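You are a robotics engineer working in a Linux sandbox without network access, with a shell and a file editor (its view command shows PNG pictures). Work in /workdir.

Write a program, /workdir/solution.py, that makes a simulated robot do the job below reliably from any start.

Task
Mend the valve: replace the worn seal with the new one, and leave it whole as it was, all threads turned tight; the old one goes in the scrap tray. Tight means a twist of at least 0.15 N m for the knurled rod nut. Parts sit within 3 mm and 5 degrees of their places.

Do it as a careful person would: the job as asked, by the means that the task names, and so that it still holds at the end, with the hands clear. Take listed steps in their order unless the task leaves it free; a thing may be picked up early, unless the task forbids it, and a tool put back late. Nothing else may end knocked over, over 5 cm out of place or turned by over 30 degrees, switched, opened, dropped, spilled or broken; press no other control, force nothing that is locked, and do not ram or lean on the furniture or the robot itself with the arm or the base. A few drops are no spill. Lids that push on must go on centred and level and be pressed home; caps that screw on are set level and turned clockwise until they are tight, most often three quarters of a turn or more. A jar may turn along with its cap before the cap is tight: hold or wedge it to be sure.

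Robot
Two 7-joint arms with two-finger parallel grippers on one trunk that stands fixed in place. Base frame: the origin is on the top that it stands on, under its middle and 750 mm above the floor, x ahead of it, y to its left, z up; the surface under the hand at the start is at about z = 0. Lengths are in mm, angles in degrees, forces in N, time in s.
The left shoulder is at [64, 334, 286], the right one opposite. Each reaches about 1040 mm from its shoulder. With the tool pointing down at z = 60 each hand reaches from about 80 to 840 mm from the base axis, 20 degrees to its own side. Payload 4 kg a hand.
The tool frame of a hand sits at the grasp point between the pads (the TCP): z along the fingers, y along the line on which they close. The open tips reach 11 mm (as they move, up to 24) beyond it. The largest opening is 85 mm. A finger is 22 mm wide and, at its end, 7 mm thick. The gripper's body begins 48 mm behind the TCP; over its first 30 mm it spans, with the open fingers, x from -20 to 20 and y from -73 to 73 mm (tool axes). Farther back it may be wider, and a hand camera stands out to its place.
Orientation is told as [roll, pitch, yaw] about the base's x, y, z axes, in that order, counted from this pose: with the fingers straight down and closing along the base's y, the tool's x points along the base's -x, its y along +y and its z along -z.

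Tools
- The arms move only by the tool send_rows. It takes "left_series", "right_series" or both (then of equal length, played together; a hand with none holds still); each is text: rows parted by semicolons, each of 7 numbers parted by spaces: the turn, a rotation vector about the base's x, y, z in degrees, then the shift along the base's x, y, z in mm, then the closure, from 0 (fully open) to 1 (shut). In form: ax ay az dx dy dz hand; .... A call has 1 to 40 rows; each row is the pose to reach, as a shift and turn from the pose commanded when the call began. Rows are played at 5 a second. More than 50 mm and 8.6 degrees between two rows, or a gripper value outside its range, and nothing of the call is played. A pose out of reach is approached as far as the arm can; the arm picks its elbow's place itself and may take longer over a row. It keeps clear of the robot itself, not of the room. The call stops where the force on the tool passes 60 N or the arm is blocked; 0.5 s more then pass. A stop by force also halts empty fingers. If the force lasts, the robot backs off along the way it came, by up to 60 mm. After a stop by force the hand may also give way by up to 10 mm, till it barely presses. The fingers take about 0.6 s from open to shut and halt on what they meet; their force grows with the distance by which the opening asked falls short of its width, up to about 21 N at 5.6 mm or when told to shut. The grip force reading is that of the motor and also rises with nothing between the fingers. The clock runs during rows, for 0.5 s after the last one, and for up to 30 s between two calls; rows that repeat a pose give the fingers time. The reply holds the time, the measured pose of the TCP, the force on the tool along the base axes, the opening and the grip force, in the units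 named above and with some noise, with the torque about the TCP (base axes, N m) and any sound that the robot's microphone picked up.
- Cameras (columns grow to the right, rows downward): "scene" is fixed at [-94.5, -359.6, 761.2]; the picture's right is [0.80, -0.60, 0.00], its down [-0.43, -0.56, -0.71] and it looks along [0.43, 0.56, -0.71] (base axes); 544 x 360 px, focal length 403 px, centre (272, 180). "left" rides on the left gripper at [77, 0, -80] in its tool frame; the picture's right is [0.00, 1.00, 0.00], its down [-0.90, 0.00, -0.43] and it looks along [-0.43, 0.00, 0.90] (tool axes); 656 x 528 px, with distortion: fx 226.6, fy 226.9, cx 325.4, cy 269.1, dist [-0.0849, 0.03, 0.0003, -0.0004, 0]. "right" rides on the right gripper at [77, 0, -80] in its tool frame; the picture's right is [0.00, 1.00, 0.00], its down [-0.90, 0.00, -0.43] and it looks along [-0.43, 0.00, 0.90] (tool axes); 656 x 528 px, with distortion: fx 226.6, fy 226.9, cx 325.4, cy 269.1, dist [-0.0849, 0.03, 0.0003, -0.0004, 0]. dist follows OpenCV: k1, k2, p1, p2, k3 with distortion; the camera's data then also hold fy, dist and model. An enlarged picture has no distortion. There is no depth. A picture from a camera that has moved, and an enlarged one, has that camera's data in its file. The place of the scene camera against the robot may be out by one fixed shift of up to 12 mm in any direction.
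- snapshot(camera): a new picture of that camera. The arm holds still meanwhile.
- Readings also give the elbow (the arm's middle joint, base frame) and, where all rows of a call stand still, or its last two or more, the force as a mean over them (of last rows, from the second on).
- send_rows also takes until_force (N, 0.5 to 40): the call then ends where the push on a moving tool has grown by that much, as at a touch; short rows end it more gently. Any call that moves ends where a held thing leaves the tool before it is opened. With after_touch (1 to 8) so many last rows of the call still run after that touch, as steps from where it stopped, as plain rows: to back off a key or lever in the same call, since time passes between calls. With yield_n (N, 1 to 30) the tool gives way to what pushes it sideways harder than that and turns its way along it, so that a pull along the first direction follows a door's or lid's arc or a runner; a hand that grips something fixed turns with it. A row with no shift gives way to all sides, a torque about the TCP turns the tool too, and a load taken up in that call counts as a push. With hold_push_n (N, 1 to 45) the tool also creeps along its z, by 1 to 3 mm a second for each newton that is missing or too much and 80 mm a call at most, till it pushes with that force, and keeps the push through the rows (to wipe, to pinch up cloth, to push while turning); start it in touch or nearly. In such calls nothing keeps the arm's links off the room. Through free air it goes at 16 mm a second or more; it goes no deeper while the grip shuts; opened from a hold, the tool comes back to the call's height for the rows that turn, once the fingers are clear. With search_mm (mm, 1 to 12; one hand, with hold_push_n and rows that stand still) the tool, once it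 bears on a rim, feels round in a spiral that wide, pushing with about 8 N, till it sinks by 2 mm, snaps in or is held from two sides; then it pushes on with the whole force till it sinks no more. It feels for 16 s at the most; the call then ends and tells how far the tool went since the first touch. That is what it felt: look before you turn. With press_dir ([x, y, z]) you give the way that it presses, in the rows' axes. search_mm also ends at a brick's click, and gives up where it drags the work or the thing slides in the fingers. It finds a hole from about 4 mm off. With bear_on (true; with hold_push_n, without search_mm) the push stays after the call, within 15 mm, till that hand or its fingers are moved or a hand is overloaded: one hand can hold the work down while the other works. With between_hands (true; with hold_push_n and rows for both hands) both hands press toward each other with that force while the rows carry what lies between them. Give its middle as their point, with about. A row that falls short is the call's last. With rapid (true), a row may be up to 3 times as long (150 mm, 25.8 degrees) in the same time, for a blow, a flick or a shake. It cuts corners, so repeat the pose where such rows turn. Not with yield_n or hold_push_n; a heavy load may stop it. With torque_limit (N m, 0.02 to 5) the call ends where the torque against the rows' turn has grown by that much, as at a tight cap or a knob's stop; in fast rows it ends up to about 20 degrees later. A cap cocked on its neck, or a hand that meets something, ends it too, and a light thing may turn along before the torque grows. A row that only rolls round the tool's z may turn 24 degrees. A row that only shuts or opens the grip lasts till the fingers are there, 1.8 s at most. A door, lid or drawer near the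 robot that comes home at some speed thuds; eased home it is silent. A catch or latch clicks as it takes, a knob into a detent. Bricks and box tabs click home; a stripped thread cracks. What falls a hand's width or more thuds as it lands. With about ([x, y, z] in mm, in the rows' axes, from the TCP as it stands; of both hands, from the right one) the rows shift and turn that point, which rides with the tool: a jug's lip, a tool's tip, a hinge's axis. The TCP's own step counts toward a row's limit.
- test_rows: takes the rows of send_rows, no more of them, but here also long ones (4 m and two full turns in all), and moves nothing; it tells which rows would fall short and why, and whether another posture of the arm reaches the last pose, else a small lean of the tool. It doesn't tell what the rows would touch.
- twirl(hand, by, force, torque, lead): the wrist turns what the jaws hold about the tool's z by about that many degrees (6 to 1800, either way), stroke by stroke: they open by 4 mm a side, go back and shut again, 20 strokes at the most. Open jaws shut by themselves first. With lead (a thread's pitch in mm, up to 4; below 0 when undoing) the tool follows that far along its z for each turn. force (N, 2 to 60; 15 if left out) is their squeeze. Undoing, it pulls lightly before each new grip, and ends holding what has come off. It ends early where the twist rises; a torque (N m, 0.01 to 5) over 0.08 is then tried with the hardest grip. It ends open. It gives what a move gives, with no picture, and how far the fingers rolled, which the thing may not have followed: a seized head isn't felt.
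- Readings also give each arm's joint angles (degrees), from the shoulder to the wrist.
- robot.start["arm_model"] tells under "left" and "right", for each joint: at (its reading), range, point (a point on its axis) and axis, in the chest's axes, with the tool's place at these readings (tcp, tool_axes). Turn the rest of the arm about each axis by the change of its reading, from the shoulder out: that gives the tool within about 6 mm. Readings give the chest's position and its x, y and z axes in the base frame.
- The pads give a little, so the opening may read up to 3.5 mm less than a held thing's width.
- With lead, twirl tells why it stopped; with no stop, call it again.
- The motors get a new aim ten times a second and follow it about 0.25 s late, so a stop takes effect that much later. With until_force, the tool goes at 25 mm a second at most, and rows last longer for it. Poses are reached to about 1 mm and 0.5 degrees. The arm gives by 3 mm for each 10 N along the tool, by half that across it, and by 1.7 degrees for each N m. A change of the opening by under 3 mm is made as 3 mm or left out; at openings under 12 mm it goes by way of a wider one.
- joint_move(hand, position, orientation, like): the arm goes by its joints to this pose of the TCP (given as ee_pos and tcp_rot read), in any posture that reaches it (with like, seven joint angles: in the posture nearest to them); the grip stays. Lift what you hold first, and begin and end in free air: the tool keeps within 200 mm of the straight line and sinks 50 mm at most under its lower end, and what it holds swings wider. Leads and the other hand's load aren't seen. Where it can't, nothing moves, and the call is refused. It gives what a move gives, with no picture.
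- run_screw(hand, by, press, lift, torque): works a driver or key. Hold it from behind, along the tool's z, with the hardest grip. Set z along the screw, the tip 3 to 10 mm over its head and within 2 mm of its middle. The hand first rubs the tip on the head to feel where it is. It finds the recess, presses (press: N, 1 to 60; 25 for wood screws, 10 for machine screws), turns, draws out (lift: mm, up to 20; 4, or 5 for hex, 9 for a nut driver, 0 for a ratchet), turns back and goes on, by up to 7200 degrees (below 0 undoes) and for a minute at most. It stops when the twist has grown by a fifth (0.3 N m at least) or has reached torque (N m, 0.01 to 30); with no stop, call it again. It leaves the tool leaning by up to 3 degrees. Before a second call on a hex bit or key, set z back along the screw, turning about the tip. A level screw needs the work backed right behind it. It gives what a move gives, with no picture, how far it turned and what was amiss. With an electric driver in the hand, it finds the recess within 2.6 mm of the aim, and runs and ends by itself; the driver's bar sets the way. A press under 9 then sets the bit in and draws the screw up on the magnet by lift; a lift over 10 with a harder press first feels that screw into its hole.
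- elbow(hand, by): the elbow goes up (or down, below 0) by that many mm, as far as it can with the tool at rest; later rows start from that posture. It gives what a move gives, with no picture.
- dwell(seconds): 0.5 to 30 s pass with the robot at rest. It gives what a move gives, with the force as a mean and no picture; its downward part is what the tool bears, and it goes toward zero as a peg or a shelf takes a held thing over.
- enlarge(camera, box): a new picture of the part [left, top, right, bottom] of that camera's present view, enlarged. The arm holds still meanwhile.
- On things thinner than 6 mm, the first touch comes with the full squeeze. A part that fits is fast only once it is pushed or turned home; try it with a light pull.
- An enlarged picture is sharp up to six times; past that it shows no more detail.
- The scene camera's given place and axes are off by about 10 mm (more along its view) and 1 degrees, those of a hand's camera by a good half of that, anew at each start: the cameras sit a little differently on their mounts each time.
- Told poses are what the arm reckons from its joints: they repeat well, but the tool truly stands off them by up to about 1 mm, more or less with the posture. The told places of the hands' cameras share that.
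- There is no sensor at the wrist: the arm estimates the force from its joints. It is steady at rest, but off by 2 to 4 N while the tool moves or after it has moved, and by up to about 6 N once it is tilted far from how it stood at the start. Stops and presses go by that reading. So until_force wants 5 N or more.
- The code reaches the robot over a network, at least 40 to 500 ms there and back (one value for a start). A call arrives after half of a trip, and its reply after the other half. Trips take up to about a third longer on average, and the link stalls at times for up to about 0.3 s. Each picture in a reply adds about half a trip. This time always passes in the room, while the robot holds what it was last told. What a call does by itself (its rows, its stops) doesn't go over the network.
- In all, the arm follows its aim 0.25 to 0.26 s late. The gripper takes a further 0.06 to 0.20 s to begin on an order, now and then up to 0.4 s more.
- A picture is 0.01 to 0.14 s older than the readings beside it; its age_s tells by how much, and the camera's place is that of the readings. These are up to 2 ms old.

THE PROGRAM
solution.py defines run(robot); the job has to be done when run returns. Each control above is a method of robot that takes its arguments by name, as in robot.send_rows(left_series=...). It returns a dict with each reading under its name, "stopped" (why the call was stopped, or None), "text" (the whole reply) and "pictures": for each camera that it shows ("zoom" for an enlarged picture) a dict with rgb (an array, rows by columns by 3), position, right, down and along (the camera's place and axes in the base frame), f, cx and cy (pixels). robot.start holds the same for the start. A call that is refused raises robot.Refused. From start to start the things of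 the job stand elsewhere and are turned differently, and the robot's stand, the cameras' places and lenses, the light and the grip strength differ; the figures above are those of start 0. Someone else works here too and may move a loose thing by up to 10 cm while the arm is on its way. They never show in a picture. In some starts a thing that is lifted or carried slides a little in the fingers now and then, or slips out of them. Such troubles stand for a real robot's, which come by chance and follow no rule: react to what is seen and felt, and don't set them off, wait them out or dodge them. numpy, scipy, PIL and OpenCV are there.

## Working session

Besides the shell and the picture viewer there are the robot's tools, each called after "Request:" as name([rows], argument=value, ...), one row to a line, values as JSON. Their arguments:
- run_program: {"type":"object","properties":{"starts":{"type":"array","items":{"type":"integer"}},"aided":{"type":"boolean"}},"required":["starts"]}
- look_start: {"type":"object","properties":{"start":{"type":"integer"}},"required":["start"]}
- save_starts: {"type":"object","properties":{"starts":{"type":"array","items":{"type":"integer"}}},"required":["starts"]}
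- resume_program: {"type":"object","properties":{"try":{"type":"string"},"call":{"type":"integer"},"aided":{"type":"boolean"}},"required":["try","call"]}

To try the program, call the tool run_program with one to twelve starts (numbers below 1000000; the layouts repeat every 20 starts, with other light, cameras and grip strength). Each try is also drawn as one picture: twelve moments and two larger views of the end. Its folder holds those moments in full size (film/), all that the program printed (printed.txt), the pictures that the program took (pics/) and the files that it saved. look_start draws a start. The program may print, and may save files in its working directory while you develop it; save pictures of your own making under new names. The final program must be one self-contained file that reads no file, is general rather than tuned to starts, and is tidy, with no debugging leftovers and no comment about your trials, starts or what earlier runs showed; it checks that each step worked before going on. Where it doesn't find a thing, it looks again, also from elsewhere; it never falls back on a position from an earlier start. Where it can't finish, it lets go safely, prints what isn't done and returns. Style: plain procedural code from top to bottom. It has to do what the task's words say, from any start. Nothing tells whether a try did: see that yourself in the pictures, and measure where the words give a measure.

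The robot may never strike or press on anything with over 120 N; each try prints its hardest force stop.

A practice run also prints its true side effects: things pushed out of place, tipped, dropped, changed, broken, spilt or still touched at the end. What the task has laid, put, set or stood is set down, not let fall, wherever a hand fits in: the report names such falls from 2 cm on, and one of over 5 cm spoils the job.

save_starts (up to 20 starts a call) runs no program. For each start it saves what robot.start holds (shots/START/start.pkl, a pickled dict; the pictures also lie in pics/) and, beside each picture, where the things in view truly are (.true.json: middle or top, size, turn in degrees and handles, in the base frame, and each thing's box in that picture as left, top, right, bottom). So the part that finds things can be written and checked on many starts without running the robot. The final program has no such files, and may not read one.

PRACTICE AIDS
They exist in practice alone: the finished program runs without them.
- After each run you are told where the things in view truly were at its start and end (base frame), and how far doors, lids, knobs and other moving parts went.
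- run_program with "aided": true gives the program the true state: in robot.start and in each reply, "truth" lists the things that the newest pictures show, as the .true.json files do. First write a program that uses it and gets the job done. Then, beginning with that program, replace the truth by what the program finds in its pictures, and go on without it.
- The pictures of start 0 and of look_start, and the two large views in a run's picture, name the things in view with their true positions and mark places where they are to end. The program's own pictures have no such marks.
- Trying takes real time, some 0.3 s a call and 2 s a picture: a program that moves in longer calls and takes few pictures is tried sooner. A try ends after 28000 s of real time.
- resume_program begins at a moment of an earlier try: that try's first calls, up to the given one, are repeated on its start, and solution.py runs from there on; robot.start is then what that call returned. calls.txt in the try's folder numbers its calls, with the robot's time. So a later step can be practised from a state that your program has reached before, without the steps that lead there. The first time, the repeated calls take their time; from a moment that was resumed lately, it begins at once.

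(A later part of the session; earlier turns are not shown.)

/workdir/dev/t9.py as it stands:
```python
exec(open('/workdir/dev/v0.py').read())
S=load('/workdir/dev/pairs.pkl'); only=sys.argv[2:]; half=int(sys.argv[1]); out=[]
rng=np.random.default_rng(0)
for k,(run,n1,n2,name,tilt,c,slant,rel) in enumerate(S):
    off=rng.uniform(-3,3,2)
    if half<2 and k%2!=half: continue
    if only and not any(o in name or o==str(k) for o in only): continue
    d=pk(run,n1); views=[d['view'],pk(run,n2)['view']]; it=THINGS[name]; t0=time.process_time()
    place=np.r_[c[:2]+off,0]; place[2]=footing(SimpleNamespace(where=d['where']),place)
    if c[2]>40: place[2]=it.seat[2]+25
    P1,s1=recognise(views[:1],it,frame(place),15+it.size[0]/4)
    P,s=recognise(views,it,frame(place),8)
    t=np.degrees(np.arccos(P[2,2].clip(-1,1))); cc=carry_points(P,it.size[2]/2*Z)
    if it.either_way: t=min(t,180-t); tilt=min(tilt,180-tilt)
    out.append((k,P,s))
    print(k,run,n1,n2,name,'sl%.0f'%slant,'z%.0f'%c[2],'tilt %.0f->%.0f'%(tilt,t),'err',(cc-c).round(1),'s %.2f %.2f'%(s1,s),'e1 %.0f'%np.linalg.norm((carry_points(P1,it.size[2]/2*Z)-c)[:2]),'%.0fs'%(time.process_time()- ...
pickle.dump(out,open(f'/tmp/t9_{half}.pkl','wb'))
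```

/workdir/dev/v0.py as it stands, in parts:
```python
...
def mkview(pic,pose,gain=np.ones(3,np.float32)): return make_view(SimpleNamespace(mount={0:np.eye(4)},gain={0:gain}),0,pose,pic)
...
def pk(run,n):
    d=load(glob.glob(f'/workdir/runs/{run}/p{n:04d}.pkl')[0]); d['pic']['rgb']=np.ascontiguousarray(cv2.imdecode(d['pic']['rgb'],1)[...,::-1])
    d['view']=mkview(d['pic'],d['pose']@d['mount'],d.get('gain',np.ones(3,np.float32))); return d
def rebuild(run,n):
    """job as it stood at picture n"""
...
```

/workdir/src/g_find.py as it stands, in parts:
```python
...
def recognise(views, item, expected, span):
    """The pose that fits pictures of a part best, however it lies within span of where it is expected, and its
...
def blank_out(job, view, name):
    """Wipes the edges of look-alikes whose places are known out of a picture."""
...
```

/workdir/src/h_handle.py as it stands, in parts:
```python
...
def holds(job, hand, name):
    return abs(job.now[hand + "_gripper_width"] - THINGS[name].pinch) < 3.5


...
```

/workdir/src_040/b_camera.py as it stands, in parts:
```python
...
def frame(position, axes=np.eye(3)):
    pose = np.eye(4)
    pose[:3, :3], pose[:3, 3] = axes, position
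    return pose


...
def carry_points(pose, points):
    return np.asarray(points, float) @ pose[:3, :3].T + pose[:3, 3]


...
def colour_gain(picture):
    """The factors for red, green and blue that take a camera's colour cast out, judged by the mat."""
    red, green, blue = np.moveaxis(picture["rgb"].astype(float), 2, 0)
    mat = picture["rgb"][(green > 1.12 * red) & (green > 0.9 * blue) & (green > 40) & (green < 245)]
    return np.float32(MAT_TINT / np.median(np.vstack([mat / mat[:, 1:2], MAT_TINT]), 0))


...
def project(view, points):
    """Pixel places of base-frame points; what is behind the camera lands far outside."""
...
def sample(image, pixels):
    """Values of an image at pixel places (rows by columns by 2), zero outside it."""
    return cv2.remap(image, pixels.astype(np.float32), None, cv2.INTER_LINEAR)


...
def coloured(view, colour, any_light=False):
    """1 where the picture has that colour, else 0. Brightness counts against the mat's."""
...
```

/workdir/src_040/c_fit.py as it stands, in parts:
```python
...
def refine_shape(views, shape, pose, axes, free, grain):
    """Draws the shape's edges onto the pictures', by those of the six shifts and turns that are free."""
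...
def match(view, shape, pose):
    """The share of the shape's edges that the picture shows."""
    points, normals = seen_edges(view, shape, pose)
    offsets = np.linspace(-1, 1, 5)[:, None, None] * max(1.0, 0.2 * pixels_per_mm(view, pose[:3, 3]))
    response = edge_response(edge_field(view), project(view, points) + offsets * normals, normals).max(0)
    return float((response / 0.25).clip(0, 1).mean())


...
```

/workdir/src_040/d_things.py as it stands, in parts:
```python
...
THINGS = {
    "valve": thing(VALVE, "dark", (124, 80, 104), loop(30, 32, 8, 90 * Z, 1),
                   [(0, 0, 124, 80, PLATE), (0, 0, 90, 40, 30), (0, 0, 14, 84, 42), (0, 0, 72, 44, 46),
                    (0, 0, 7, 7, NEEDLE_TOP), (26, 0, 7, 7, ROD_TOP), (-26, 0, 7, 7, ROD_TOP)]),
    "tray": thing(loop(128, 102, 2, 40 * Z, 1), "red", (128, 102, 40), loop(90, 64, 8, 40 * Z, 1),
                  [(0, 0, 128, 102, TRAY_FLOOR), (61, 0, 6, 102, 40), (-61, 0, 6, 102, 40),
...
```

```bash
cd /workdir && cat src/h_handle.py; cat build.sh; cat dev/t9.sh
```

```text
# ---------------------------------------------------------------- handling parts

def lose(job, name, pose, why):
    """Notes that a thing has to be looked for near a pose, and breaks off the step."""
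    job.where.pop(name, None)
    job.inside.discard(name)
    job.lost[name] = pose
    raise Mishap(f"the {name} {why}")


def workable(job, hand, pose):
    return abs(twist_of(job, hand, pose)) <= TWIST + 10


def hand_at(job, hand, name, pose, opening, turns):
    """The hand's pose at a thing, turned against it by one of turns: where it has room and its wrist is at ease.
    After a mishap it comes from another side if it can."""
    ground, points = slopes(heights(job, without=name)), hand_points(opening)
    poses = [upright(pose[:3, 3] + THINGS[name].grasp * Z, heading(pose) + angle) for angle in turns]
    poses = [pose for pose in poses if workable(job, hand, pose)]
    liked = (0, 50, -50)[job.tries % 3] if len(poses) > 2 else 0
    return max(poses, key=lambda pose: min(clearance(ground, pose, points), 25)
               - abs(twist_of(job, hand, pose) - liked) / 30)


def grip_at(job, hand, name, pose):
    """The hand's pose round a part that stands on the table. An oblong one is taken across, and if there is room from
    the side that lets it go back into the valve the way round it was."""
    item, opening = THINGS[name], THINGS[name].pinch + 16
    if item.round:
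        return hand_at(job, hand, name, pose, opening, range(0, 360, 15))
    grasp = hand_at(job, hand, name, pose, opening, (0, 180))
    other = grasp @ upright([0, 0, 0], 180)
    if (not workable(job, hand, seat_of(job, name) @ np.linalg.inv(pose) @ grasp) and workable(job, hand, other)
            and clearance(slopes(heights(job, without=name)), other, hand_points(opening)) > 3):
        return other
    return grasp


def holds(job, hand, name):
    return abs(job.now[hand + "_gripper_width"] - THINGS[name].pinch) < 3.5


def check_grip(job):
    """Measures how the held part sits in the fingers."""
    name, pose = job.held, measured(job, job.holder)
    spans = [0, 2, 10, 0, 0, 0] if THINGS[name].round else [6, 2, 10, 0, 6, 2]
    seen = look(job, job.holder, name, pose @ job.grip, spans, pose[:3, :3], hidden=True)
    if seen is not None:
        job.grip = np.linalg.inv(pose) @ seen
    if seen is None or job.grip[2, 2] < np.cos(np.radians(2.5)):
        raise Mishap(f"the {name} does not sit right in the fingers")


def take_hold(job, hand, name, pose):
    job.held, job.holder, job.grip = name, hand, np.linalg.inv(measured(job, hand)) @ pose
    job.where.pop(name, None)
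    job.inside.discard(name)


def pick(job, hand, name):
    """Measures a part on the table from above, then goes down and grips it."""
    item, pose = THINGS[name], job.where[name]
    grasp = grip_at(job, hand, name, pose)
    set_jaws(job, hand, item.pinch + 16)
    travel(job, hand, at_height(grasp, LOOK))
    seen = look(job, hand, name, pose, [6, 6, 0, 0, 0, 0 if item.round else 6])
    if seen is None:
        lose(job, name, pose, "is not where it was")
    job.where[name] = seen
    grasp = upright(seen[:3, 3] + item.grasp * Z, heading(grasp) + heading(seen) - heading(pose))
    travel(job, hand, at_height(grasp, 70))
    if feel_to(job, hand, grasp[2, 3], 8, 5):
        lose(job, name, seen, "has something in the way of the fingers")
    set_jaws(job, hand, 0)
    if not holds(job, hand, name):
        lose(job, name, seen, "is not between the fingers")
    take_hold(job, hand, name, seen)
    check_grip(job)


def let_go(job, hand):
    """Opens the fingers round the part and draws them up."""
    name, job.held = job.held, None
    set_jaws(job, hand, THINGS[name].pinch + 10)
    glide(job, hand, at_height(job.aim[hand], LOOK))


def set_down(job, hand, goal):
    """Carries the held part to a pose of the hand, and lowers it until it stands."""
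    name, floor = job.held, goal[2, 3] - THINGS[job.held].grasp
    travel(job, hand, at_height(goal, goal[2, 3] + 48))
    touched = feel_to(job, hand, goal[2, 3] + 14, 8, 5) or feel_to(job, hand, goal[2, 3] - 6, 6, 1.5)
    if not touched or measured(job, hand)[2, 3] > goal[2, 3] + 11:
        job.room = np.maximum(job.room, 35 * covered(goal, 0, 0, 40))
        raise Mishap(f"the {name} found no level footing")
    pose = measured(job, hand) @ job.grip
    job.where[name] = upright([*pose[:2, 3], floor], heading(pose))
    let_go(job, hand)


def free_places(tops, radius, near):
    """Places on the mat, well inside the map, with that much room round them: the nearest first."""
    floor = floor_points(CELL)
    inside = (floor[..., 0] > AREA[0] + 60) & (np.abs(floor[..., 1]) < AREA[3] - 140)
    places = floor[inside & (ndimage.distance_transform_edt(tops == 0) * CELL > radius)]
    return places[np.argsort(np.linalg.norm(places - near, axis=1))]


def park(job, hand, hands, twists=(0, -30, 30, -60, 60, -85, 85)):
    """Sets the held part down on a free patch of the mat, near the valve and in reach of those hands."""
    item, tops, start = THINGS[job.held], heights(job), job.aim[hand]
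    ground, points = slopes(tops), hand_points(item.pinch + 16)
    low = max(free_level(job, hand, start, start, ground) + 5, 170)
    for room, margin, ceiling, count in ((35, 25, low, 400), (35, 10, HIGH, None), (15, 5, HIGH, None)):
        places = [place for place in free_places(tops, item.size[:2].max() / 2 + room, job.where["valve"][:3, 3])
                  if all(reaches(job, each, place, 20) for each in hands)]
        for place, twist in itertools.product(places[:count], twists):
            goal = hand_pose(job, hand, place + item.grasp * Z, twist)
            if clearance(ground, goal, points) > margin and free_level(job, hand, start, goal, ground) <= ceiling:
                return set_down(job, hand, goal)
    raise Mishap(f"there is no free place for the {job.held}")


def fetch(job, hand, name):
    """Picks a part up from the table; the other hand passes it over first if it lies out of reach."""
    if not reaches(job, hand, job.where[name][:3, 3]):
        helper = hand_for(job, job.where[name][:3, 3])
        pick(job, helper, name)
        park(job, helper, HANDS)
    pick(job, hand, name)


# ---------------------------------------------------------------- parts that have fallen

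def righting_lean(item, grip, most):
    """The hand's lean about its y, up to most, that brings a held part nearest to upright, and the tilt then left."""
    leans = np.radians(np.arange(-30, TIPPING + 1, 2).clip(-most, most))
    up = grip[2, 2] * np.cos(leans) - grip[0, 2] * np.sin(leans)
    tilts = np.arccos((np.abs(up) if item.either_way else up).clip(-1, 1))
    best = np.argmin(tilts + 0.3 * np.abs(leans))
    return np.degrees([leans[best], tilts[best]])


def open_places(job, hand, points, lean, room):
    """Poses at which the leaning hand brings its lowest point down on the mat, with room for it and for the arm.
    First come those that both hands reach, from the valve outwards."""
    tops, lean = heights(job), frame([0, 0, 0], turn(Y, lean))
    ground, level = slopes(tops), -carry_points(lean, points)[:, 2].min()
    places = free_places(tops, room, job.where["valve"][:3, 3])[job.tries::3]
    places = [place for place in places if reaches(job, hand, place, 40)]
    for place in sorted(places, key=lambda place: not all(reaches(job, each, place, 20) for each in HANDS)):
        for twist in (-45, 45, 0, -20, 20, -70, 70):
            goal = hand_pose(job, hand, place + level * Z, twist) @ lean
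            if (reaches(job, hand, wrist_of(goal), 10) and abs(twist_of(job, hand, goal)) < 120
                    and clearance(ground, goal, points) > 10 and arm_has_room(job, hand, goal, ground)):
                yield goal


def grasps(job, name, pose):
    """Ways to take a part however it lies, the best first: hand, opening and the hand's pose. A good one has room,
    meets the part squarely, can bring it upright and has not been tried there before."""
    item, obstacles, ground, ranked = THINGS[name], boxes(job), slopes(job.room), []
    if footing(job, pose[:3, 3]) != TRAY_FLOOR:
        obstacles.append((job.where["tray"], *THINGS["tray"].size))
    most = {hand: next((lean for lean in (TIPPING, 40) for _ in open_places(job, hand, hand_points(50), lean, 35)), 0)
            for hand in HANDS}
    solid, enough = carry_points(pose, item.solid[::3, 0]), max(35, np.degrees(np.arccos(pose[2, 2].clip(-1, 1))) - 65)
    for yaw, lean, hold, depth in itertools.product(range(0, 360, 6), LEANS, range(len(item.holds)), (17, 21)):
        axes, point = turn(Z, yaw) @ turn(Y, lean), carry_points(pose, item.holds[hold])
        across = np.abs(axes[:, 1] @ pose[:3, :3])
        skew = min(across[2], np.hypot(*across[:2])) if item.round else np.linalg.norm(np.sort(across)[:2])
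        local = (solid - point) @ axes
        back = max(depth, local[:, 2].max() - 15)
        sides = local[(np.abs(local[:, 0]) < 15) & (local[:, 2] > back - 26), 1]
        if skew > 0.6 or len(sides) < 10 or np.ptp(sides) > 77:
            continue
        opening = np.ptp(sides) + 8
        grasp, points = frame(point + axes @ [-3, (sides.min() + sides.max()) / 2, back], axes), hand_points(opening)
        grasp[2, 3] += max(0, footing(job, point) + 2 - carry_points(grasp, points)[:, 2].min())
        above = clearance(ground, grasp, points)
        room = min(gap(obstacles, carry_points(grasp, points)), max(above, above / 6), 8)
        cost = 20 * skew + abs(lean) / 15 + 3 * (hold > 0) + depth / 3 - room - min(room, 0)
        cost += 25 * sum(distance(grasp, old) < 25 and np.linalg.norm(axes - old[:3, :3]) < 0.6 for old in job.tried)
        for hand in HANDS:
            twist = abs(twist_of(job, hand, grasp))
            if twist < 165 and reaches(job, hand, wrist_of(grasp), -10):
                tilt = righting_lean(item, np.linalg.inv(grasp) @ pose, most[hand])[1]
                total = cost + tilt / 10 + 5 * (tilt > enough) + twist / 60 + (hand != job.main)
                ranked.append((total, hand, opening, grasp))
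    return [way[1:] for way in sorted(ranked, key=lambda way: way[0])]


def take_up(job, name, pose):
    """Grips a part however it lies. It counts as held if the fingers close on about its width."""
    clear_hands(job)
    for hand, opening, grasp in grasps(job, name, pose)[:200:5]:
        if can_travel(job, hand, grasp):
            break
    else:
        raise Mishap(f"the {name} lies out of reach")
    job.tried.append(grasp)
    set_jaws(job, hand, opening)
    travel(job, hand, at_height(grasp, grasp[2, 3] + 50))
    feel_to(job, hand, grasp[2, 3], 8, 4)
    set_jaws(job, hand, 0)
    if max(5, opening - 22) < job.now[hand + "_gripper_width"] < opening - 2 or holds(job, hand, name):
        job.held, job.holder, job.grip = name, hand, np.linalg.inv(measured(job, hand)) @ pose


def landings(job, hand):
    """Poses at which to set the held part down: as nearly upright as can be, carried no higher than need be, and with
    much room round it."""
    start, ground, points = job.aim[hand], slopes(heights(job)), laden_points(job, hand)
    for most in (TIPPING, 40, 0):
        lean = righting_lean(THINGS[job.held], job.grip, most)[0]
        ranked = [(max(150, free_level(job, hand, start, goal, ground)) // 50 - room / 20, goal) for room in (60, 35)
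                  for goal in itertools.islice(open_places(job, hand, points, lean, room), 0, 120, 3)]
        yield from [goal for _, goal in sorted(ranked, key=lambda way: way[0])[:15]]


def lay_down(job, hand):
    """Lifts the held part, however it sits in the fingers, and sets it down in the open. One that sticks is left;
    one for which there is no room goes straight down again."""
    start = job.aim[hand]
    level = raised(job, hand, start, min(200, free_level(job, hand, start, start, slopes(heights(job)))))[2, 3]
    if level > start[2, 3] and feel_to(job, hand, level, 25, 4):
        return
    goal = next((goal for goal in landings(job, hand) if can_travel(job, hand, goal)), None)
    if goal is None:
        goal = at_height(start, -carry_points(at_height(start, 0), laden_points(job, hand))[:, 2].min())
    else:
        travel(job, hand, at_height(goal, goal[2, 3] + 50))
    if not feel_to(job, hand, goal[2, 3] + 12, 8, 5):
        feel_to(job, hand, goal[2, 3] - 3, 7, 2)


def free_hands(job):
    """Sets down what is still held, and takes both hands up and aside."""
    if job.held:
        hand = job.holder
        set_jaws(job, hand, 0)
        if job.now[hand + "_gripper_width"] > 5:
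            lay_down(job, hand)
        job.lost[job.held], job.held = measured(job, hand) @ job.grip, None
    for hand in HANDS:
        if job.aim[hand][2, 3] < LOOK - 10 or job.opening[hand] == 0:
            set_jaws(job, hand, min(85, job.now[hand + "_gripper_width"] + 10))
    clear_hands(job)


def put_right(job, name):
    """Finds a lost part. Till it stands upright with room round it, it is taken up and set down in the open."""
    item = THINGS[name]
    for moves in range(8):
        pose = job.lost[name] = find(job, name)
        place = carry_points(pose, item.holds[0])
        standing = upright([*place[:2], footing(job, place)], heading(pose))
        if pose[2, 2] > np.cos(np.radians(10)) and abs(pose[2, 3] - standing[2, 3]) < 5:
            hand = hand_for(job, place)
            grasp = grip_at(job, hand, name, standing)
            roomy = clearance(slopes(heights(job)), grasp, hand_points(item.pinch + 16)) > 3
            if moves or (roomy and standing[2, 3] == 0 and reaches(job, hand, place)):
                job.where[name] = standing
                return
        take_up(job, name, pose)
        free_hands(job)
    raise Mishap(f"the {name} does not stay upright")


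# ---------------------------------------------------------------- working on the valve

def over_seat(job, name):
    """The main hand's pose at a part in the valve: its fingers stay clear of the rods."""
    return hand_at(job, job.main, name, seat_of(job, name), 0, (0, 180))


def height_in_valve(job, name, about, span):
    """How far above its seat a part sits."""
    seat = seat_of(job, name)
    seen = look(job, job.main, name, at_height(seat, seat[2, 3] + about), [0, 0, span, 0, 0, 0], grain=0.8, hidden=True)
    if seen is None and job.held:
        raise Mishap(f"the {name} is not in line with its place")
    if seen is None or seen[2, 3] < seat[2, 3] - 4:
        lose(job, name, seat, "does not show in its place")
    return seen[2, 3] - seat[2, 3]


def reach_in(job, name, pose):
    """Comes down round a part in the valve with open fingers. Gives the part's height over its seat."""
    hand, item = job.main, THINGS[name]
    travel(job, hand, at_height(pose, LOOK))
    height = height_in_valve(job, name, 3, 6)
    if feel_to(job, hand, item.seat[2] + max(height, 0) + item.grasp, 8, 5):
        lose(job, name, seat_of(job, name), "has something in the way of the fingers")
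    return height


def grip_in_valve(job, name, opening=0.0):
    set_jaws(job, job.main, opening)
    if not holds(job, job.main, name):
        lose(job, name, seat_of(job, name), "is not between the fingers")


def in_seat(job, name):
    """Tells by sight and by feel whether a lost part has fallen back into its place in the valve."""
    set_jaws(job, job.main, THINGS[name].pinch + 16)
    try:
        reach_in(job, name, over_seat(job, name))
        grip_in_valve(job, name)
        job.inside.add(name)
    except Mishap:
        job.inside.discard(name)
    set_jaws(job, job.main, THINGS[name].pinch + 16)
    rise(job, job.main)
    return name in job.inside


def draw_off(job, name):
    """Grips a part in the valve and draws it up off the rods."""
    hand, item, seat = job.main, THINGS[name], seat_of(job, name)
    set_jaws(job, hand, item.pinch + 16)
    height = reach_in(job, name, over_seat(job, name))
    grip_in_valve(job, name)
    take_hold(job, hand, name, at_height(seat, seat[2, 3] + height))
    if feel_to(job, hand, ROD_TOP + 19 + item.grasp, 40, 4):
        raise Mishap(f"the {name} sticks")


def lower_into(job, name, goal, rest):
    """Threads the held part onto the rods, the needle or the bore, down to rest above its seat. It is measured once
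    more above them, since it may have slid on the way."""
    hand, item = job.main, THINGS[name]
    travel(job, hand, at_height(goal, ROD_TOP + 19) @ frame(-job.grip[:3, 3]))
    check_grip(job)
    level = item.seat[2] + rest - job.grip[2, 3]
    glide(job, hand, at_height(goal, 8 + (NEEDLE_TOP if name == "new seal" else ROD_TOP)) @ frame(-job.grip[:3, 3]))
    for searching in (False, True):
        if searching:
            play(job, hand, [job.aim[hand]] * 5, hold_push_n=10, search_mm=4)
        else:
            feel_to(job, hand, level - 4, 12, 1.5)
        higher = measured(job, hand)[2, 3] - level
        if higher < 1.3 or higher < 12 and height_in_valve(job, name, rest + higher / 2, higher / 2 + 1) < rest + 1.8:
            return
    raise Mishap(f"the {name} does not go on")


def insert(job, name):
    fetch(job, job.main, name)
    goal = over_seat(job, name)
    if not THINGS[name].round:
        goals = [upright(goal[:3, 3], heading(job.where["valve"]) - heading(job.grip) + angle) for angle in (0, 180)]
        goal = next(goal for goal in goals if workable(job, job.main, goal))
    lower_into(job, name, goal, 0)
    job.inside.add(name)
    let_go(job, job.main)


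def arc(job, name, way, rise=0.0, count=20):
    """Poses that turn the main hand through its whole range about a nut's rod, anticlockwise (way 1) or clockwise."""
    start, centre = job.aim[job.main], seat_of(job, name)[:3, 3]
    return [upright(centre + rise * share * Z, 2 * TWIST * way * share) @ frame(-centre) @ start
            for share in [*np.linspace(0, 1, count + 1), 1]]


def stroke(job, name, way, rise=0.0, **options):
    play(job, job.main, arc(job, name, way, rise), **options)


def unscrew(job, name):
    """Turns a nut off, stroke by stroke, until a light pull lifts it."""
    hand, seat = job.main, seat_of(job, name)
    set_jaws(job, hand, NUT_OPENING)
    height = reach_in(job, name, hand_pose(job, hand, seat[:3, 3], -TWIST))
    for _ in range(int(THREAD / LEAD) + 6):
        grip_in_valve(job, name)
        stroke(job, name, 1, LEAD)
        height = height_in_valve(job, name, height + LEAD, 2)
        if height > THREAD - 0.8:
            start, pull = job.aim[hand], job.now[hand + "_wrist_force"][2]
            play(job, hand, [at_height(start, start[2, 3] + 3.5)] * 3)
            if job.now[hand + "_wrist_force"][2] > pull - 4.5:
                return take_hold(job, hand, name, at_height(seat, seat[2, 3] + height + 3.5))
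            play(job, hand, [start])
        set_jaws(job, hand, NUT_OPENING)
        stroke(job, name, -1)
    raise Mishap(f"the {name} does not come off")


def start_nut(job, name):
    """Sets a nut on its rod and turns it in under a light push."""
    fetch(job, job.main, name)
    lower_into(job, name, hand_pose(job, job.main, seat_of(job, name)[:3, 3], TWIST), THREAD)
    stroke(job, name, -1, -LEAD, hold_push_n=6)
    job.held = None
    job.inside.add(name)
    set_jaws(job, job.main, NUT_OPENING)
    glide(job, job.main, at_height(job.aim[job.main], LOOK))


def run_down(job, name):
    """Turns a nut down until it is on the cover and has stood still while the pads slipped round it. Gives the twist
    at which they slipped."""
    hand, item, seat = job.main, THINGS[name], seat_of(job, name)
    set_jaws(job, hand, NUT_OPENING)
    levels = [reach_in(job, name, hand_pose(job, hand, seat[:3, 3], TWIST))]
    for _ in range(int(THREAD / LEAD) + 8):
        grip_in_valve(job, name)
        stroke(job, name, -1, -np.clip(levels[-1], 0, LEAD))
        twist = PAD_TWIST * job.now[hand + "_grip_force"]
        levels.append(height_in_valve(job, name, levels[-1], 2))
        set_jaws(job, hand, NUT_OPENING)
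        if len(levels) > 3 and levels[-3] - levels[-1] < 0.6 * LEAD:
            stays = levels[-4] - levels[-1] < 0.6 * LEAD
            if levels[-1] < (SEATED if stays else SEATED / 2):
                return twist
            if stays:
                break
        stroke(job, name, 1, seat[2, 3] + max(levels[-1], 0) + item.grasp - job.aim[hand][2, 3])
    raise Mishap(f"the {name} does not go down its thread")


def cinch(job, name):
    """Twists a seated nut harder than a weak grip alone can, by bearing on it from the side as well. Gives the twist
    at which the pad slipped. The stroke may end early, where the other pad lifts off."""
    hand, twist = job.main, 0.0
    reach_in(job, name, hand_pose(job, hand, seat_of(job, name)[:3, 3], TWIST))
    grip_in_valve(job, name)
    poses = [pose @ frame(np.interp(row, (0, 5, 25, 30), (0, 1, 1, 0)) * np.array(BEARING))
             for row, pose in enumerate(arc(job, name, -1, count=30))]
    with contextlib.suppress(Mishap):
        for first in range(0, len(poses), 8):
            play(job, hand, poses[first:first + 8])
            push = np.linalg.norm(job.now[hand + "_wrist_force"][:2])
            twist = max(twist, PAD_TWIST * push * holds(job, hand, name))
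    set_jaws(job, hand, NUT_OPENING)
    return twist


def tighten(job, name):
    twist = run_down(job, name)
    if twist < 1.4 * TIGHT:
        twist = max(twist, cinch(job, name), cinch(job, name))
    glide(job, job.main, at_height(job.aim[job.main], LOOK))
    if twist < TIGHT:
        raise Mishap(f"the {name} got a twist of only {twist:.2f} N m")
#!/bin/bash
cd /workdir
python3 - "$@" <<'P'
import glob,sys
parts=[open(f).read().strip('\n') for f in sorted(glob.glob('src/*.py'))]
s='\n\n\n'.join(parts)+'\n'
for extra in sys.argv[1:]: s+=open(f'dev/{extra}.py').read()
compile(s,'solution.py','exec'); open('solution.py','w').write(s); print(len(s.split('\n')),'lines')
P
export OMP_NUM_THREADS=1 OPENBLAS_NUM_THREADS=1; cd /workdir
(python3 dev/t9.py 0 "$@" > /tmp/t9a.txt 2>&1 &  python3 dev/t9.py 1 "$@" > /tmp/t9b.txt 2>&1; wait); sort -n /tmp/t9a.txt /tmp/t9b.txt > /tmp/t9.txt; wc -l < /tmp/t9.txt; grep -c BAD /tmp/t9.txt
```

```bash
cd /workdir && cat dev/v0.py | head -40; cat > /tmp/b.py <<'E'
exec(open('/workdir/dev/v0.py').read())
run='043_start291'
job=rebuild(run,737); item=THINGS['new seal']
V=[blank_out(job,pk(run,n)['view'],'new seal') for n in (737,740)]
P1,s=recognise(V[:1],item,frame([272,-60,0]),22)
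P2=refine_shape(V,item.solid,P1,np.eye(3),range(6),1.5)
rims = item.solid[item.solid[:, 2, :2].any(1) & ~item.solid[:, 3].any(1)]
ims=[]
for v in V:
  for P in (P1,P2):
    pts=carry_points(P,0.7*rims[:,0]+0.3*item.holds[0])
    px=project(v,pts)
    hsv=cv2.cvtColor(cv2.GaussianBlur(v['rgb'],(0,0),0.7)/255,cv2.COLOR_RGB2HSV)
    vals=sample(hsv,px[None])[0]
    print(sample(coloured(v,'white',True),px[None]).mean(), np.percentile(vals[:,1],[10,25,50,75,90]).round(2), np.percentile(vals[:,0],[10,25,50,75,90]).round())
  im=v['rgb'].clip(0,255).astype(np.uint8).copy()
  for p in px.astype(int): cv2.circle(im,tuple(p.tolist()),1,(255,0,0),-1)
  ims.append(im)
cv2.imwrite('/tmp/m.png',cv2.cvtColor(np.hstack(ims),cv2.COLOR_RGB2BGR))
E
python3 /tmp/b.py
```

```text
import glob,pickle,sys,time
for f in sorted(glob.glob('/workdir/src/*.py')): exec(compile(open(f).read(),f,'exec'))
def mkview(pic,pose,gain=np.ones(3,np.float32)): return make_view(SimpleNamespace(mount={0:np.eye(4)},gain={0:gain}),0,pose,pic)
def load(f): return pickle.load(open(f,'rb'))
def ortho(view,pose,half,res=0.1):
    g=np.arange(-half[0],half[0],res); h=np.arange(-half[1],half[1],res)
    P=np.stack([*np.meshgrid(g,h),np.zeros((len(h),len(g)))],-1)
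    return sample(view['rgb'],project(view,carry_points(pose,P)))
def overlay(view,shape,pose,col=(255,0,255),img=None):
    im=view['rgb'].clip(0,255).astype(np.uint8) if img is None else img
    p,n=seen_edges(view,shape,pose)
    for u in project(view,p): cv2.circle(im,(int(u[0]*16),int(u[1]*16)),14,col,-1,cv2.LINE_AA,4)
    return im
def mosaic(ims,cols,f='/tmp/m.png',sc=1):
    h=max(i.shape[0] for i in ims); w=max(i.shape[1] for i in ims)
    W=np.zeros((h*((len(ims)+cols-1)//cols),w*cols,3),np.uint8)
    for k,i in enumerate(ims): W[h*(k//cols):h*(k//cols)+i.shape[0],w*(k%cols):w*(k%cols)+i.shape[1]]=i.clip(0,255)
    cv2.imwrite(f,cv2.resize(W,None,fx=sc,fy=sc,interpolation=cv2.INTER_AREA)[...,::-1])
def radial(view,pose,rs):
    out=[]
    for r in rs:
        sh=ring(2*r,[0,0,0],1); p,n=seen_edges(view,sh,pose)
        out.append(edge_response(edge_field(view),project(view,p)[None],n).mean())
    return np.array(out)
def mapimg(t,sc=4):
    im=cv2.applyColorMap((np.sqrt(t.clip(0,320)/320)*255).astype(np.uint8),cv2.COLORMAP_TURBO)[::-1,::-1,::-1]
    return cv2.resize(im,None,fx=sc,fy=sc,interpolation=cv2.INTER_NEAREST)
def pk(run,n):
    d=load(glob.glob(f'/workdir/runs/{run}/p{n:04d}.pkl')[0]); d['pic']['rgb']=np.ascontiguousarray(cv2.imdecode(d['pic']['rgb'],1)[...,::-1])
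    d['view']=mkview(d['pic'],d['pose']@d['mount'],d.get('gain',np.ones(3,np.float32))); return d
def rebuild(run,n):
    """job as it stood at picture n"""
    ns=[int(l.split()[0]) for l in open(f'/workdir/runs/{run}/calls.txt') if 'snapshot' in l][:10 if run>='043' else 8]
    have=sorted(int(f[-8:-4]) for f in glob.glob(f'/workdir/runs/{run}/p*.pkl'))
    n=max(k for k in have if k<=n); d=pk(run,n)
    cal=94 if run>='043' else 90
    job=SimpleNamespace(inside=set(),lost={},main='left',tried=[],now={'left_gripper_width':30,'right_gripper_width':30},where=dict(pk(run,max(k for k in have if k<=cal+6))['where']),mount={},gain={},survey=[],shoulder={'left':np.array([64,334.]),'right':np.array([64,-334.])},held=None,tries=0,opening={'left':0,'right':0},aim={})
    for k in [k for k in have if k<cal+6]:
        e=load(f'/workdir/runs/{run}/p{k:04d}.pkl'); job.mount[e['hand']]=e['mount']; job.gain[e['hand']]=e.get('gain',np.ones(3,np.float32))
    for k in ns:
0.40871814 [0.17 0.19 0.26 0.27 0.27] [26. 26. 28. 35. 37.]
0.37266695 [0.17 0.19 0.27 0.27 0.27] [26. 26. 27. 33. 37.]
0.5579662 [0.18 0.2  0.22 0.26 0.31] [ 32.  33.  34.  36. 205.]
0.5578902 [0.18 0.21 0.23 0.26 0.27] [ 32.  33.  34.  36. 203.]
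```

View /tmp/m.png

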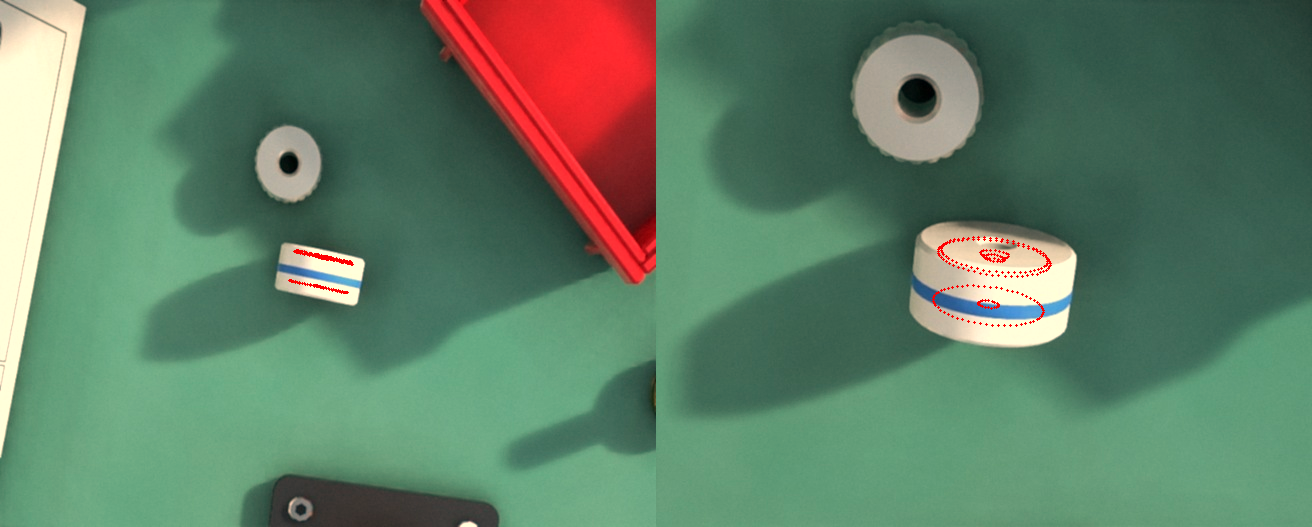

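```bash
cd /workdir && cat dev/hook.py; ls runs | tr '\n' ' '; grep -n "new seal" runs/043_start291/log.txt | head -20
```

```text
# ======== development logging
import pickle as _pk, traceback as _tb, time as _time
_L = dict(n=0, log=None, truth={}, job=None)
def _f(v, n=1): return ' '.join('%.*f' % (n, x) for x in np.ravel(v))
def _log(*a):
    if _L['log'] is None: _L['log'] = open('log.txt', 'w')
    _L['log'].write(' '.join(str(x) for x in a) + '\n'); _L['log'].flush()
def _pose(P): return 'None' if P is None else '%s y%.1f t%.1f' % (_f(P[:3, 3], 2), heading(P), np.degrees(np.arccos(np.clip(P[2, 2], -1, 1))))
_ask = ask
def ask(job, control, **kw):
    _L['job'] = job
    r = _ask(job, control, **kw); _L['n'] += 1; N = job.now
    if control == 'test_rows': _log(_L['n'], 'test', r['text'][:300].replace('\n', ' ')); return r
    if control in ('snapshot', 'enlarge'):
        pic = r['pictures']['zoom' if control == 'enlarge' else kw['camera']]
        T = [(t['name'], t['centre'], t['yaw'], t['tilt']) for t in r.get('truth', []) if 'centre' in t]
        _L['T'] = T
        d = dict(pic); d['rgb'] = cv2.imencode('.jpg', pic['rgb'][..., ::-1], [1, 93])[1]
        _pk.dump({'pic': d, 'hand': kw['camera'], 'mount': job.mount[kw['camera']], 'gain': job.gain[kw['camera']], 'truth': T, 'pose': measured(job, kw['camera']), 'where': dict(job.where), 'held': job.held, 'grip': job.grip}, open('p%04d.pkl' % _L['n'], 'wb'))
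        _log(_L['n'], control, kw['camera'])
    else:
        h = kw.get('hand') or ('right' if 'right_series' in kw else 'left')
        _L['hand'] = h
        extra = [l for l in r['text'].split('\n') if not l.startswith(('left_', 'right_', 'chest', 'time_s', 'left joints', 'right joints'))]
        _log(_L['n'], control[:4], h[0], *['%s=%s' % (k[:6], v) for k, v in kw.items() if 'series' not in k and control != 'joint_move'], 't%.0f' % N['time_s'], '|', _f(N[h + '_ee_pos']), '|', _f(N[h + '_tcp_rot']), 'F', _f(N[h + '_wrist_force']), 'Tz', N[h + '_torque'][2], 'w', N[h + '_gripper_width'], N[h + '_grip_force'], 'q', _f(N[h + '_joint angles'][0:7:2], 0), *[e[:170] for e in extra])
    return r
_fit = fit_shape
def fit_shape(view, shape, pose, *a, **k):
    P, q = _fit(view, shape, pose, *a, **k); _log('     fit', _pose(pose), '->', _pose(P), 'q%.2f' % q); return P, q
_look = look
def look(job, hand, name, *a, **k):
    P = _look(job, hand, name, *a, **k)
    key = name.split()[-1] if 'seal' not in name else name
    _log('     look', name, 'OK' if P is not None else 'NONE', [t[1:] for t in _L['T'] if key in t[0]] or ''); return P
def _trace(fn, loud):
    def g(job, *a, **k):
        txt = ' '.join([fn.__name__] + [x for x in a if isinstance(x, str)])
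        _log('>>', txt)
        if loud: print('%d t%.0f %s;' % (_L['n'], job.now['time_s'], txt), end=' ')
        r = fn(job, *a, **k)
        if fn.__name__ == 'calibrate': _log('   mount', _f(job.mount[a[0]][:3, 3], 2), 'valve', _pose(job.where['valve']))
        if fn.__name__ == 'examine': _log('     seen at', _f(a[1], 0), ':', _f(carry_points(r[0], THINGS[a[0]].size[2] / 2 * Z), 0), 'tilt %.0f s%.2f' % (np.degrees(np.arccos(np.clip(r[0][2, 2], -1, 1))), r[1]), [(_f(t[1], 0), round(t[3])) for t in _L['T'] if (a[0].split()[-1] if 'seal' not in a[0] else a[0]) in t[0]])
        if fn.__name__ == 'find' and a[0] in job.lost: _log('## SEEN', a[0], _f(carry_points(np.linalg.inv(job.where['valve']) @ r, THINGS[a[0]].size[2] / 2 * Z), 0), 't%.0f' % np.degrees(np.arccos(np.clip(r[2, 2], -1, 1))))
        if fn.__name__ == 'take_up': _log('## TOOK', job.holder[0] if job.held else 'MISS', 'w%.0f' % job.now[_L['hand'] + '_gripper_width'], 'lean%.0f' % np.degrees(np.arcsin(-job.aim[_L['hand']][2, 0])))
        if fn.__name__ == 'check_grip': _log('   grip', _pose(job.grip))
        return r
    g.__name__ = fn.__name__
    return g
for _n in ('find', 'calibrate', 'survey', 'pick', 'park', 'take_hold', 'check_grip', 'cinch', 'lower_into', 'unscrew', 'take_off', 'scrap', 'put_on', 'tighten', 'start_nut', 'insert', 'draw_off', 'recover', 'free_hands', 'examine', 'take_up', 'lay_down', 'in_seat', 'put_right'):
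    if _n in globals(): globals()[_n] = _trace(globals()[_n], False)
_init = Mishap.__init__
def _minit(self, *a):
    _init(self, *a); _log('!! MISHAP', *a); print('[call %d]' % _L['n'], end=' ')
Mishap.__init__ = _minit
FAILURES = (Mishap,)
_run = run
def run(robot):
    try: _run(robot)
    except Exception as e:
        _log(_tb.format_exc()); print('EXC', repr(e)[:200])
    print('END calls', _L['n'], 't', _L['job'].now['time_s'], 'main', _L['job'].main)
002_start2 003_start0 004_start0 005_start0 006_start0 007_start0 008_start0 009_start1 009_start2 009_start3 009_start4 010_start0 010_start1 010_start4 011_start0 011_start1 011_start2 012_start0 012_start3 012_start5 013_start0 013_start3 013_start5 014_start0 014_start2 014_start4 015_start1 015_start10 015_start6 016_start1 016_start10 016_start6 017_start1 017_start15 017_start16 017_start17 017_start2 017_start4 018_start11 018_start12 018_start13 018_start14 018_start18 018_start7 018_start8 018_start9 019_start27 019_start28 019_start29 019_start31 020_start19 020_start27 020_start28 020_start29 020_start31 020_start32 021_start107 021_start108 021_start109 021_start111 021_start112 021_start113 021_start114 021_start118 022_start109 022_start16 023_start109 023_start16 024_start16 025_start16 026_start16 027_start16 028_start109 028_start113 028_start16 028_start4 029_start200 029_start201 029_start202 029_start203 029_start204 029_start205 029_start206 029_start210 029_start215 029_start216 029_start217 029_start219 030_start200 030_start204 030_start206 030_start207 030_start208 030_start209 030_start210 030_start215 031_start220 031_start223 031_start225 031_start226 031_start230 031_start234 031_start237 031_start239 032_start241 032_start242 032_start243 032_start244 032_start246 032_start250 032_start251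 032_start252 037_start245 037_start253 037_start254 037_start256 037_start317 037_start319 037_start338 037_start361 038_start321 038_start322 038_start327 038_start328 038_start329 038_start361 038_start363 038_start366 039_start341 039_start342 039_start344 039_start347 039_start352 039_start356 040_start361 040_start363 040_start380 040_start381 040_start382 040_start383 040_start384 040_start385 041_start342 041_start349 041_start350 041_start352 041_start356 041_start358 042_start261 042_start262 042_start264 042_start267 042_start268 042_start269 042_start271 042_start272 043_start281 043_start282 043_start283 043_start286 043_start288 043_start289 043_start291 043_start292 43:>> find new seal
44:>> examine new seal
118:>> examine new seal
932:>> put_on new seal
933:>> insert new seal
934:>> pick right new seal
942:     look new seal OK 
947:!! MISHAP the new seal is not between the fingers
956:>> put_right new seal
957:>> find new seal
964:>> examine new seal
973:## SEEN new seal 94 -110 7 t0
974:>> take_up new seal
1002:>> find new seal
1010:>> examine new seal
1017:## SEEN new seal -346 -11 7 t0
1018:## FOUND new seal ok
1019:>> put_on new seal
1020:>> insert new seal
1021:>> pick left new seal
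```

```bash
cd /workdir && cat > dev/t17.py <<'E'
"""saturation of the standing new seal's face in every logged run (with today's white balance)"""
exec(open('/workdir/dev/v0.py').read())
import re,os
out=[]
for run in sorted(os.listdir('/workdir/runs')):
    if run<'017' or not os.path.exists(f'/workdir/runs/{run}/log.txt'): continue
    L=open(f'/workdir/runs/{run}/log.txt').read().split('\n')
    res=[]
    for i,l in enumerate(L):
        if l.startswith('>> examine new seal') or re.match('>> pick \w+ new seal',l):
            for j in range(i+1,min(i+25,len(L))):
                if re.match(r'\d+ enlarge',L[j]):
                    m=re.search(r'-> (\S+) (\S+) (\S+) y\S+ t\S+ q(\S+)',L[j+1])
                    if m and float(m[4])>0.7:
                        n=int(L[j].split()[0])
                        try: d=pk(run,n)
                        except Exception: break
                        v=d['view']
                        if 'gain' not in d:
                            ns=[int(x.split()[0]) for x in L if re.match(r'\d+ snapshot '+d['hand'],x)]
                            try: g=colour_gain(pk(run,ns[0])['pic'])
                            except Exception: break
                            v=mkview(d['pic'],d['pose']@d['mount'],g)
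                        P=frame([float(m[k]) for k in (1,2,3)])
                        px=project(v,carry_points(P,THINGS['new seal'].face))[None]
                        hsv=cv2.cvtColor(cv2.GaussianBlur(v['rgb'],(0,0),0.7)/255,cv2.COLOR_RGB2HSV)
                        vals=sample(hsv,px)[0]
                        mat=coloured(v,'mat')>0
                        res.append((round(float(np.median(vals[:,1])),2),int(np.median(vals[:,0]))))
                    break
    if res: out.append((max(r[0] for r in res),run,res))
for o in sorted(out)[::-1][:25]: print(o)
print(len(out), np.percentile([o[0] for o in out],[10,50,90]))
E
python3 dev/t17.py
```

```text
(0.16, '038_start366', [(0.16, 42), (0.16, 42), (0.16, 42)])
(0.15, '021_start111', [(0.01, 76), (0.02, 89), (0.02, 78), (0.15, 29)])
(0.13, '043_start291', [(0.12, 33), (0.12, 35), (0.12, 33), (0.13, 31)])
(0.13, '040_start363', [(0.11, 35), (0.11, 35), (0.11, 35), (0.13, 29)])
(0.13, '038_start363', [(0.11, 35), (0.11, 34), (0.11, 34), (0.13, 29)])
(0.12, '042_start262', [(0.12, 46), (0.12, 46), (0.1, 51), (0.11, 47)])
(0.12, '040_start383', [(0.11, 38), (0.1, 40), (0.11, 39), (0.12, 34)])
(0.12, '040_start380', [(0.12, 32), (0.12, 29), (0.12, 29)])
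(0.12, '038_start321', [(0.11, 35), (0.11, 35), (0.11, 35), (0.12, 31)])
(0.12, '030_start206', [(0.11, 38), (0.11, 36), (0.12, 38)])
(0.12, '018_start8', [(0.11, 39), (0.12, 38), (0.12, 36)])
(0.12, '018_start14', [(0.06, 62), (0.07, 68), (0.06, 62), (0.12, 94), (0.08, 43), (0.07, 44), (0.07, 44), (0.08, 49), (0.07, 49)])
(0.11, '042_start268', [(0.11, 43), (0.11, 44)])
(0.11, '041_start358', [(0.1, 35), (0.09, 34), (0.11, 37)])
(0.11, '041_start356', [(0.1, 37), (0.1, 37), (0.1, 37), (0.11, 36)])
(0.11, '040_start385', [(0.09, 37), (0.1, 34), (0.11, 31)])
(0.11, '039_start344', [(0.1, 31), (0.1, 35), (0.11, 35)])
(0.11, '038_start329', [(0.09, 43), (0.08, 42), (0.08, 41), (0.11, 37)])
(0.11, '038_start328', [(0.11, 39), (0.1, 40), (0.03, 60)])
(0.11, '038_start327', [(0.11, 43), (0.11, 39), (0.11, 38)])
(0.11, '037_start256', [(0.06, 63), (0.06, 63), (0.06, 62), (0.11, 30)])
(0.11, '037_start245', [(0.11, 31), (0.11, 29), (0.11, 33)])
(0.11, '032_start244', [(0.1, 47), (0.11, 53), (0.1, 47)])
(0.11, '032_start243', [(0.09, 40), (0.09, 39), (0.09, 40), (0.11, 33)])
(0.11, '031_start239', [(0.11, 38), (0.11, 34)])
128 [0.06 0.09 0.11]/workdir/dev/t17.py:10: SyntaxWarning: invalid escape sequence '\w'
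  if l.startswith('>> examine new seal') or re.match('>> pick \w+ new seal',l):
```

```bash
cd /workdir && rm -rf src_043 && cp -r src src_043 && cat dev/ed.py && bash dev/t9.sh && cp /tmp/t9.txt /tmp/t9_before.txt && head -5 /tmp/t9.txt; for f in dev/t1[0-6].py; do echo "== $f"; head -3 $f | cut -c1-200; done
```

```text
def sub(p,a,b,n=1):
    p='/workdir/'+p; s=open(p).read(); assert a in s,(p,a); open(p,'w').write(s.replace(a,b) if n==0 else s.replace(a,b,n))
def cut(p,a,b,new):
    p='/workdir/'+p; s=open(p).read(); i=s.index(a); j=s.index(b,i) if b else len(s); open(p,'w').write(s[:i]+new+s[j:])
144
4
0 014_start4 109 113 new seal sl9 z14 tilt 90->90 err [ 0.3 -0.3 -0. ] s 0.85 0.88 e1 0 2s 
1 014_start4 240 133 new seal sl6 z7 tilt 0->0 err [-0.6  0.2  0. ] s 1.00 0.99 e1 1 2s 
2 014_start4 285 231 first nut sl9 z11 tilt 90->90 err [-0.1 -0.3 -0.1] s 0.86 0.81 e1 1 4s 
3 014_start4 397 401 cover sl9 z22 tilt 90->90 err [ 0.1  0.1 -0. ] s 0.88 0.80 e1 4 9s 
4 016_start1 158 241 first nut sl9 z7 tilt 0->0 err [-0.3 -0.5  0. ] s 1.00 0.99 e1 1 4s 
== dev/t10.py
exec(open('/workdir/dev/v0.py').read())
def cases(run,name='piston'):
    L=open(f'/workdir/runs/{run}/log.txt').read().split('\n'); out=[]
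== dev/t11.py
exec(open('/workdir/dev/v0.py').read())
import json,os
def leaflet(layout):
== dev/t12.py
exec(open('/workdir/dev/v0.py').read())
import re
rows=[]
== dev/t13.py
exec(open('/workdir/dev/v0.py').read())
import os
job=rebuild('041_start342',254); g=slopes(heights(job))
== dev/t14.py
exec(open('/workdir/dev/v0.py').read())
import re,os
tot=[]
== dev/t15.py
# replays every lay_down of a batch offline: which lean does the first landing that passes the arm check have?
exec(open('/workdir/dev/v0.py').read())
import re,os
== dev/t16.py
exec(open('/workdir/dev/v0.py').read())
def shots(run,a,b): return [int(l.split()[0]) for l in open(f'/workdir/runs/{run}/calls.txt') if 'snapshot' in l and a<int(l.split()[0])<b]
ims=[]
```

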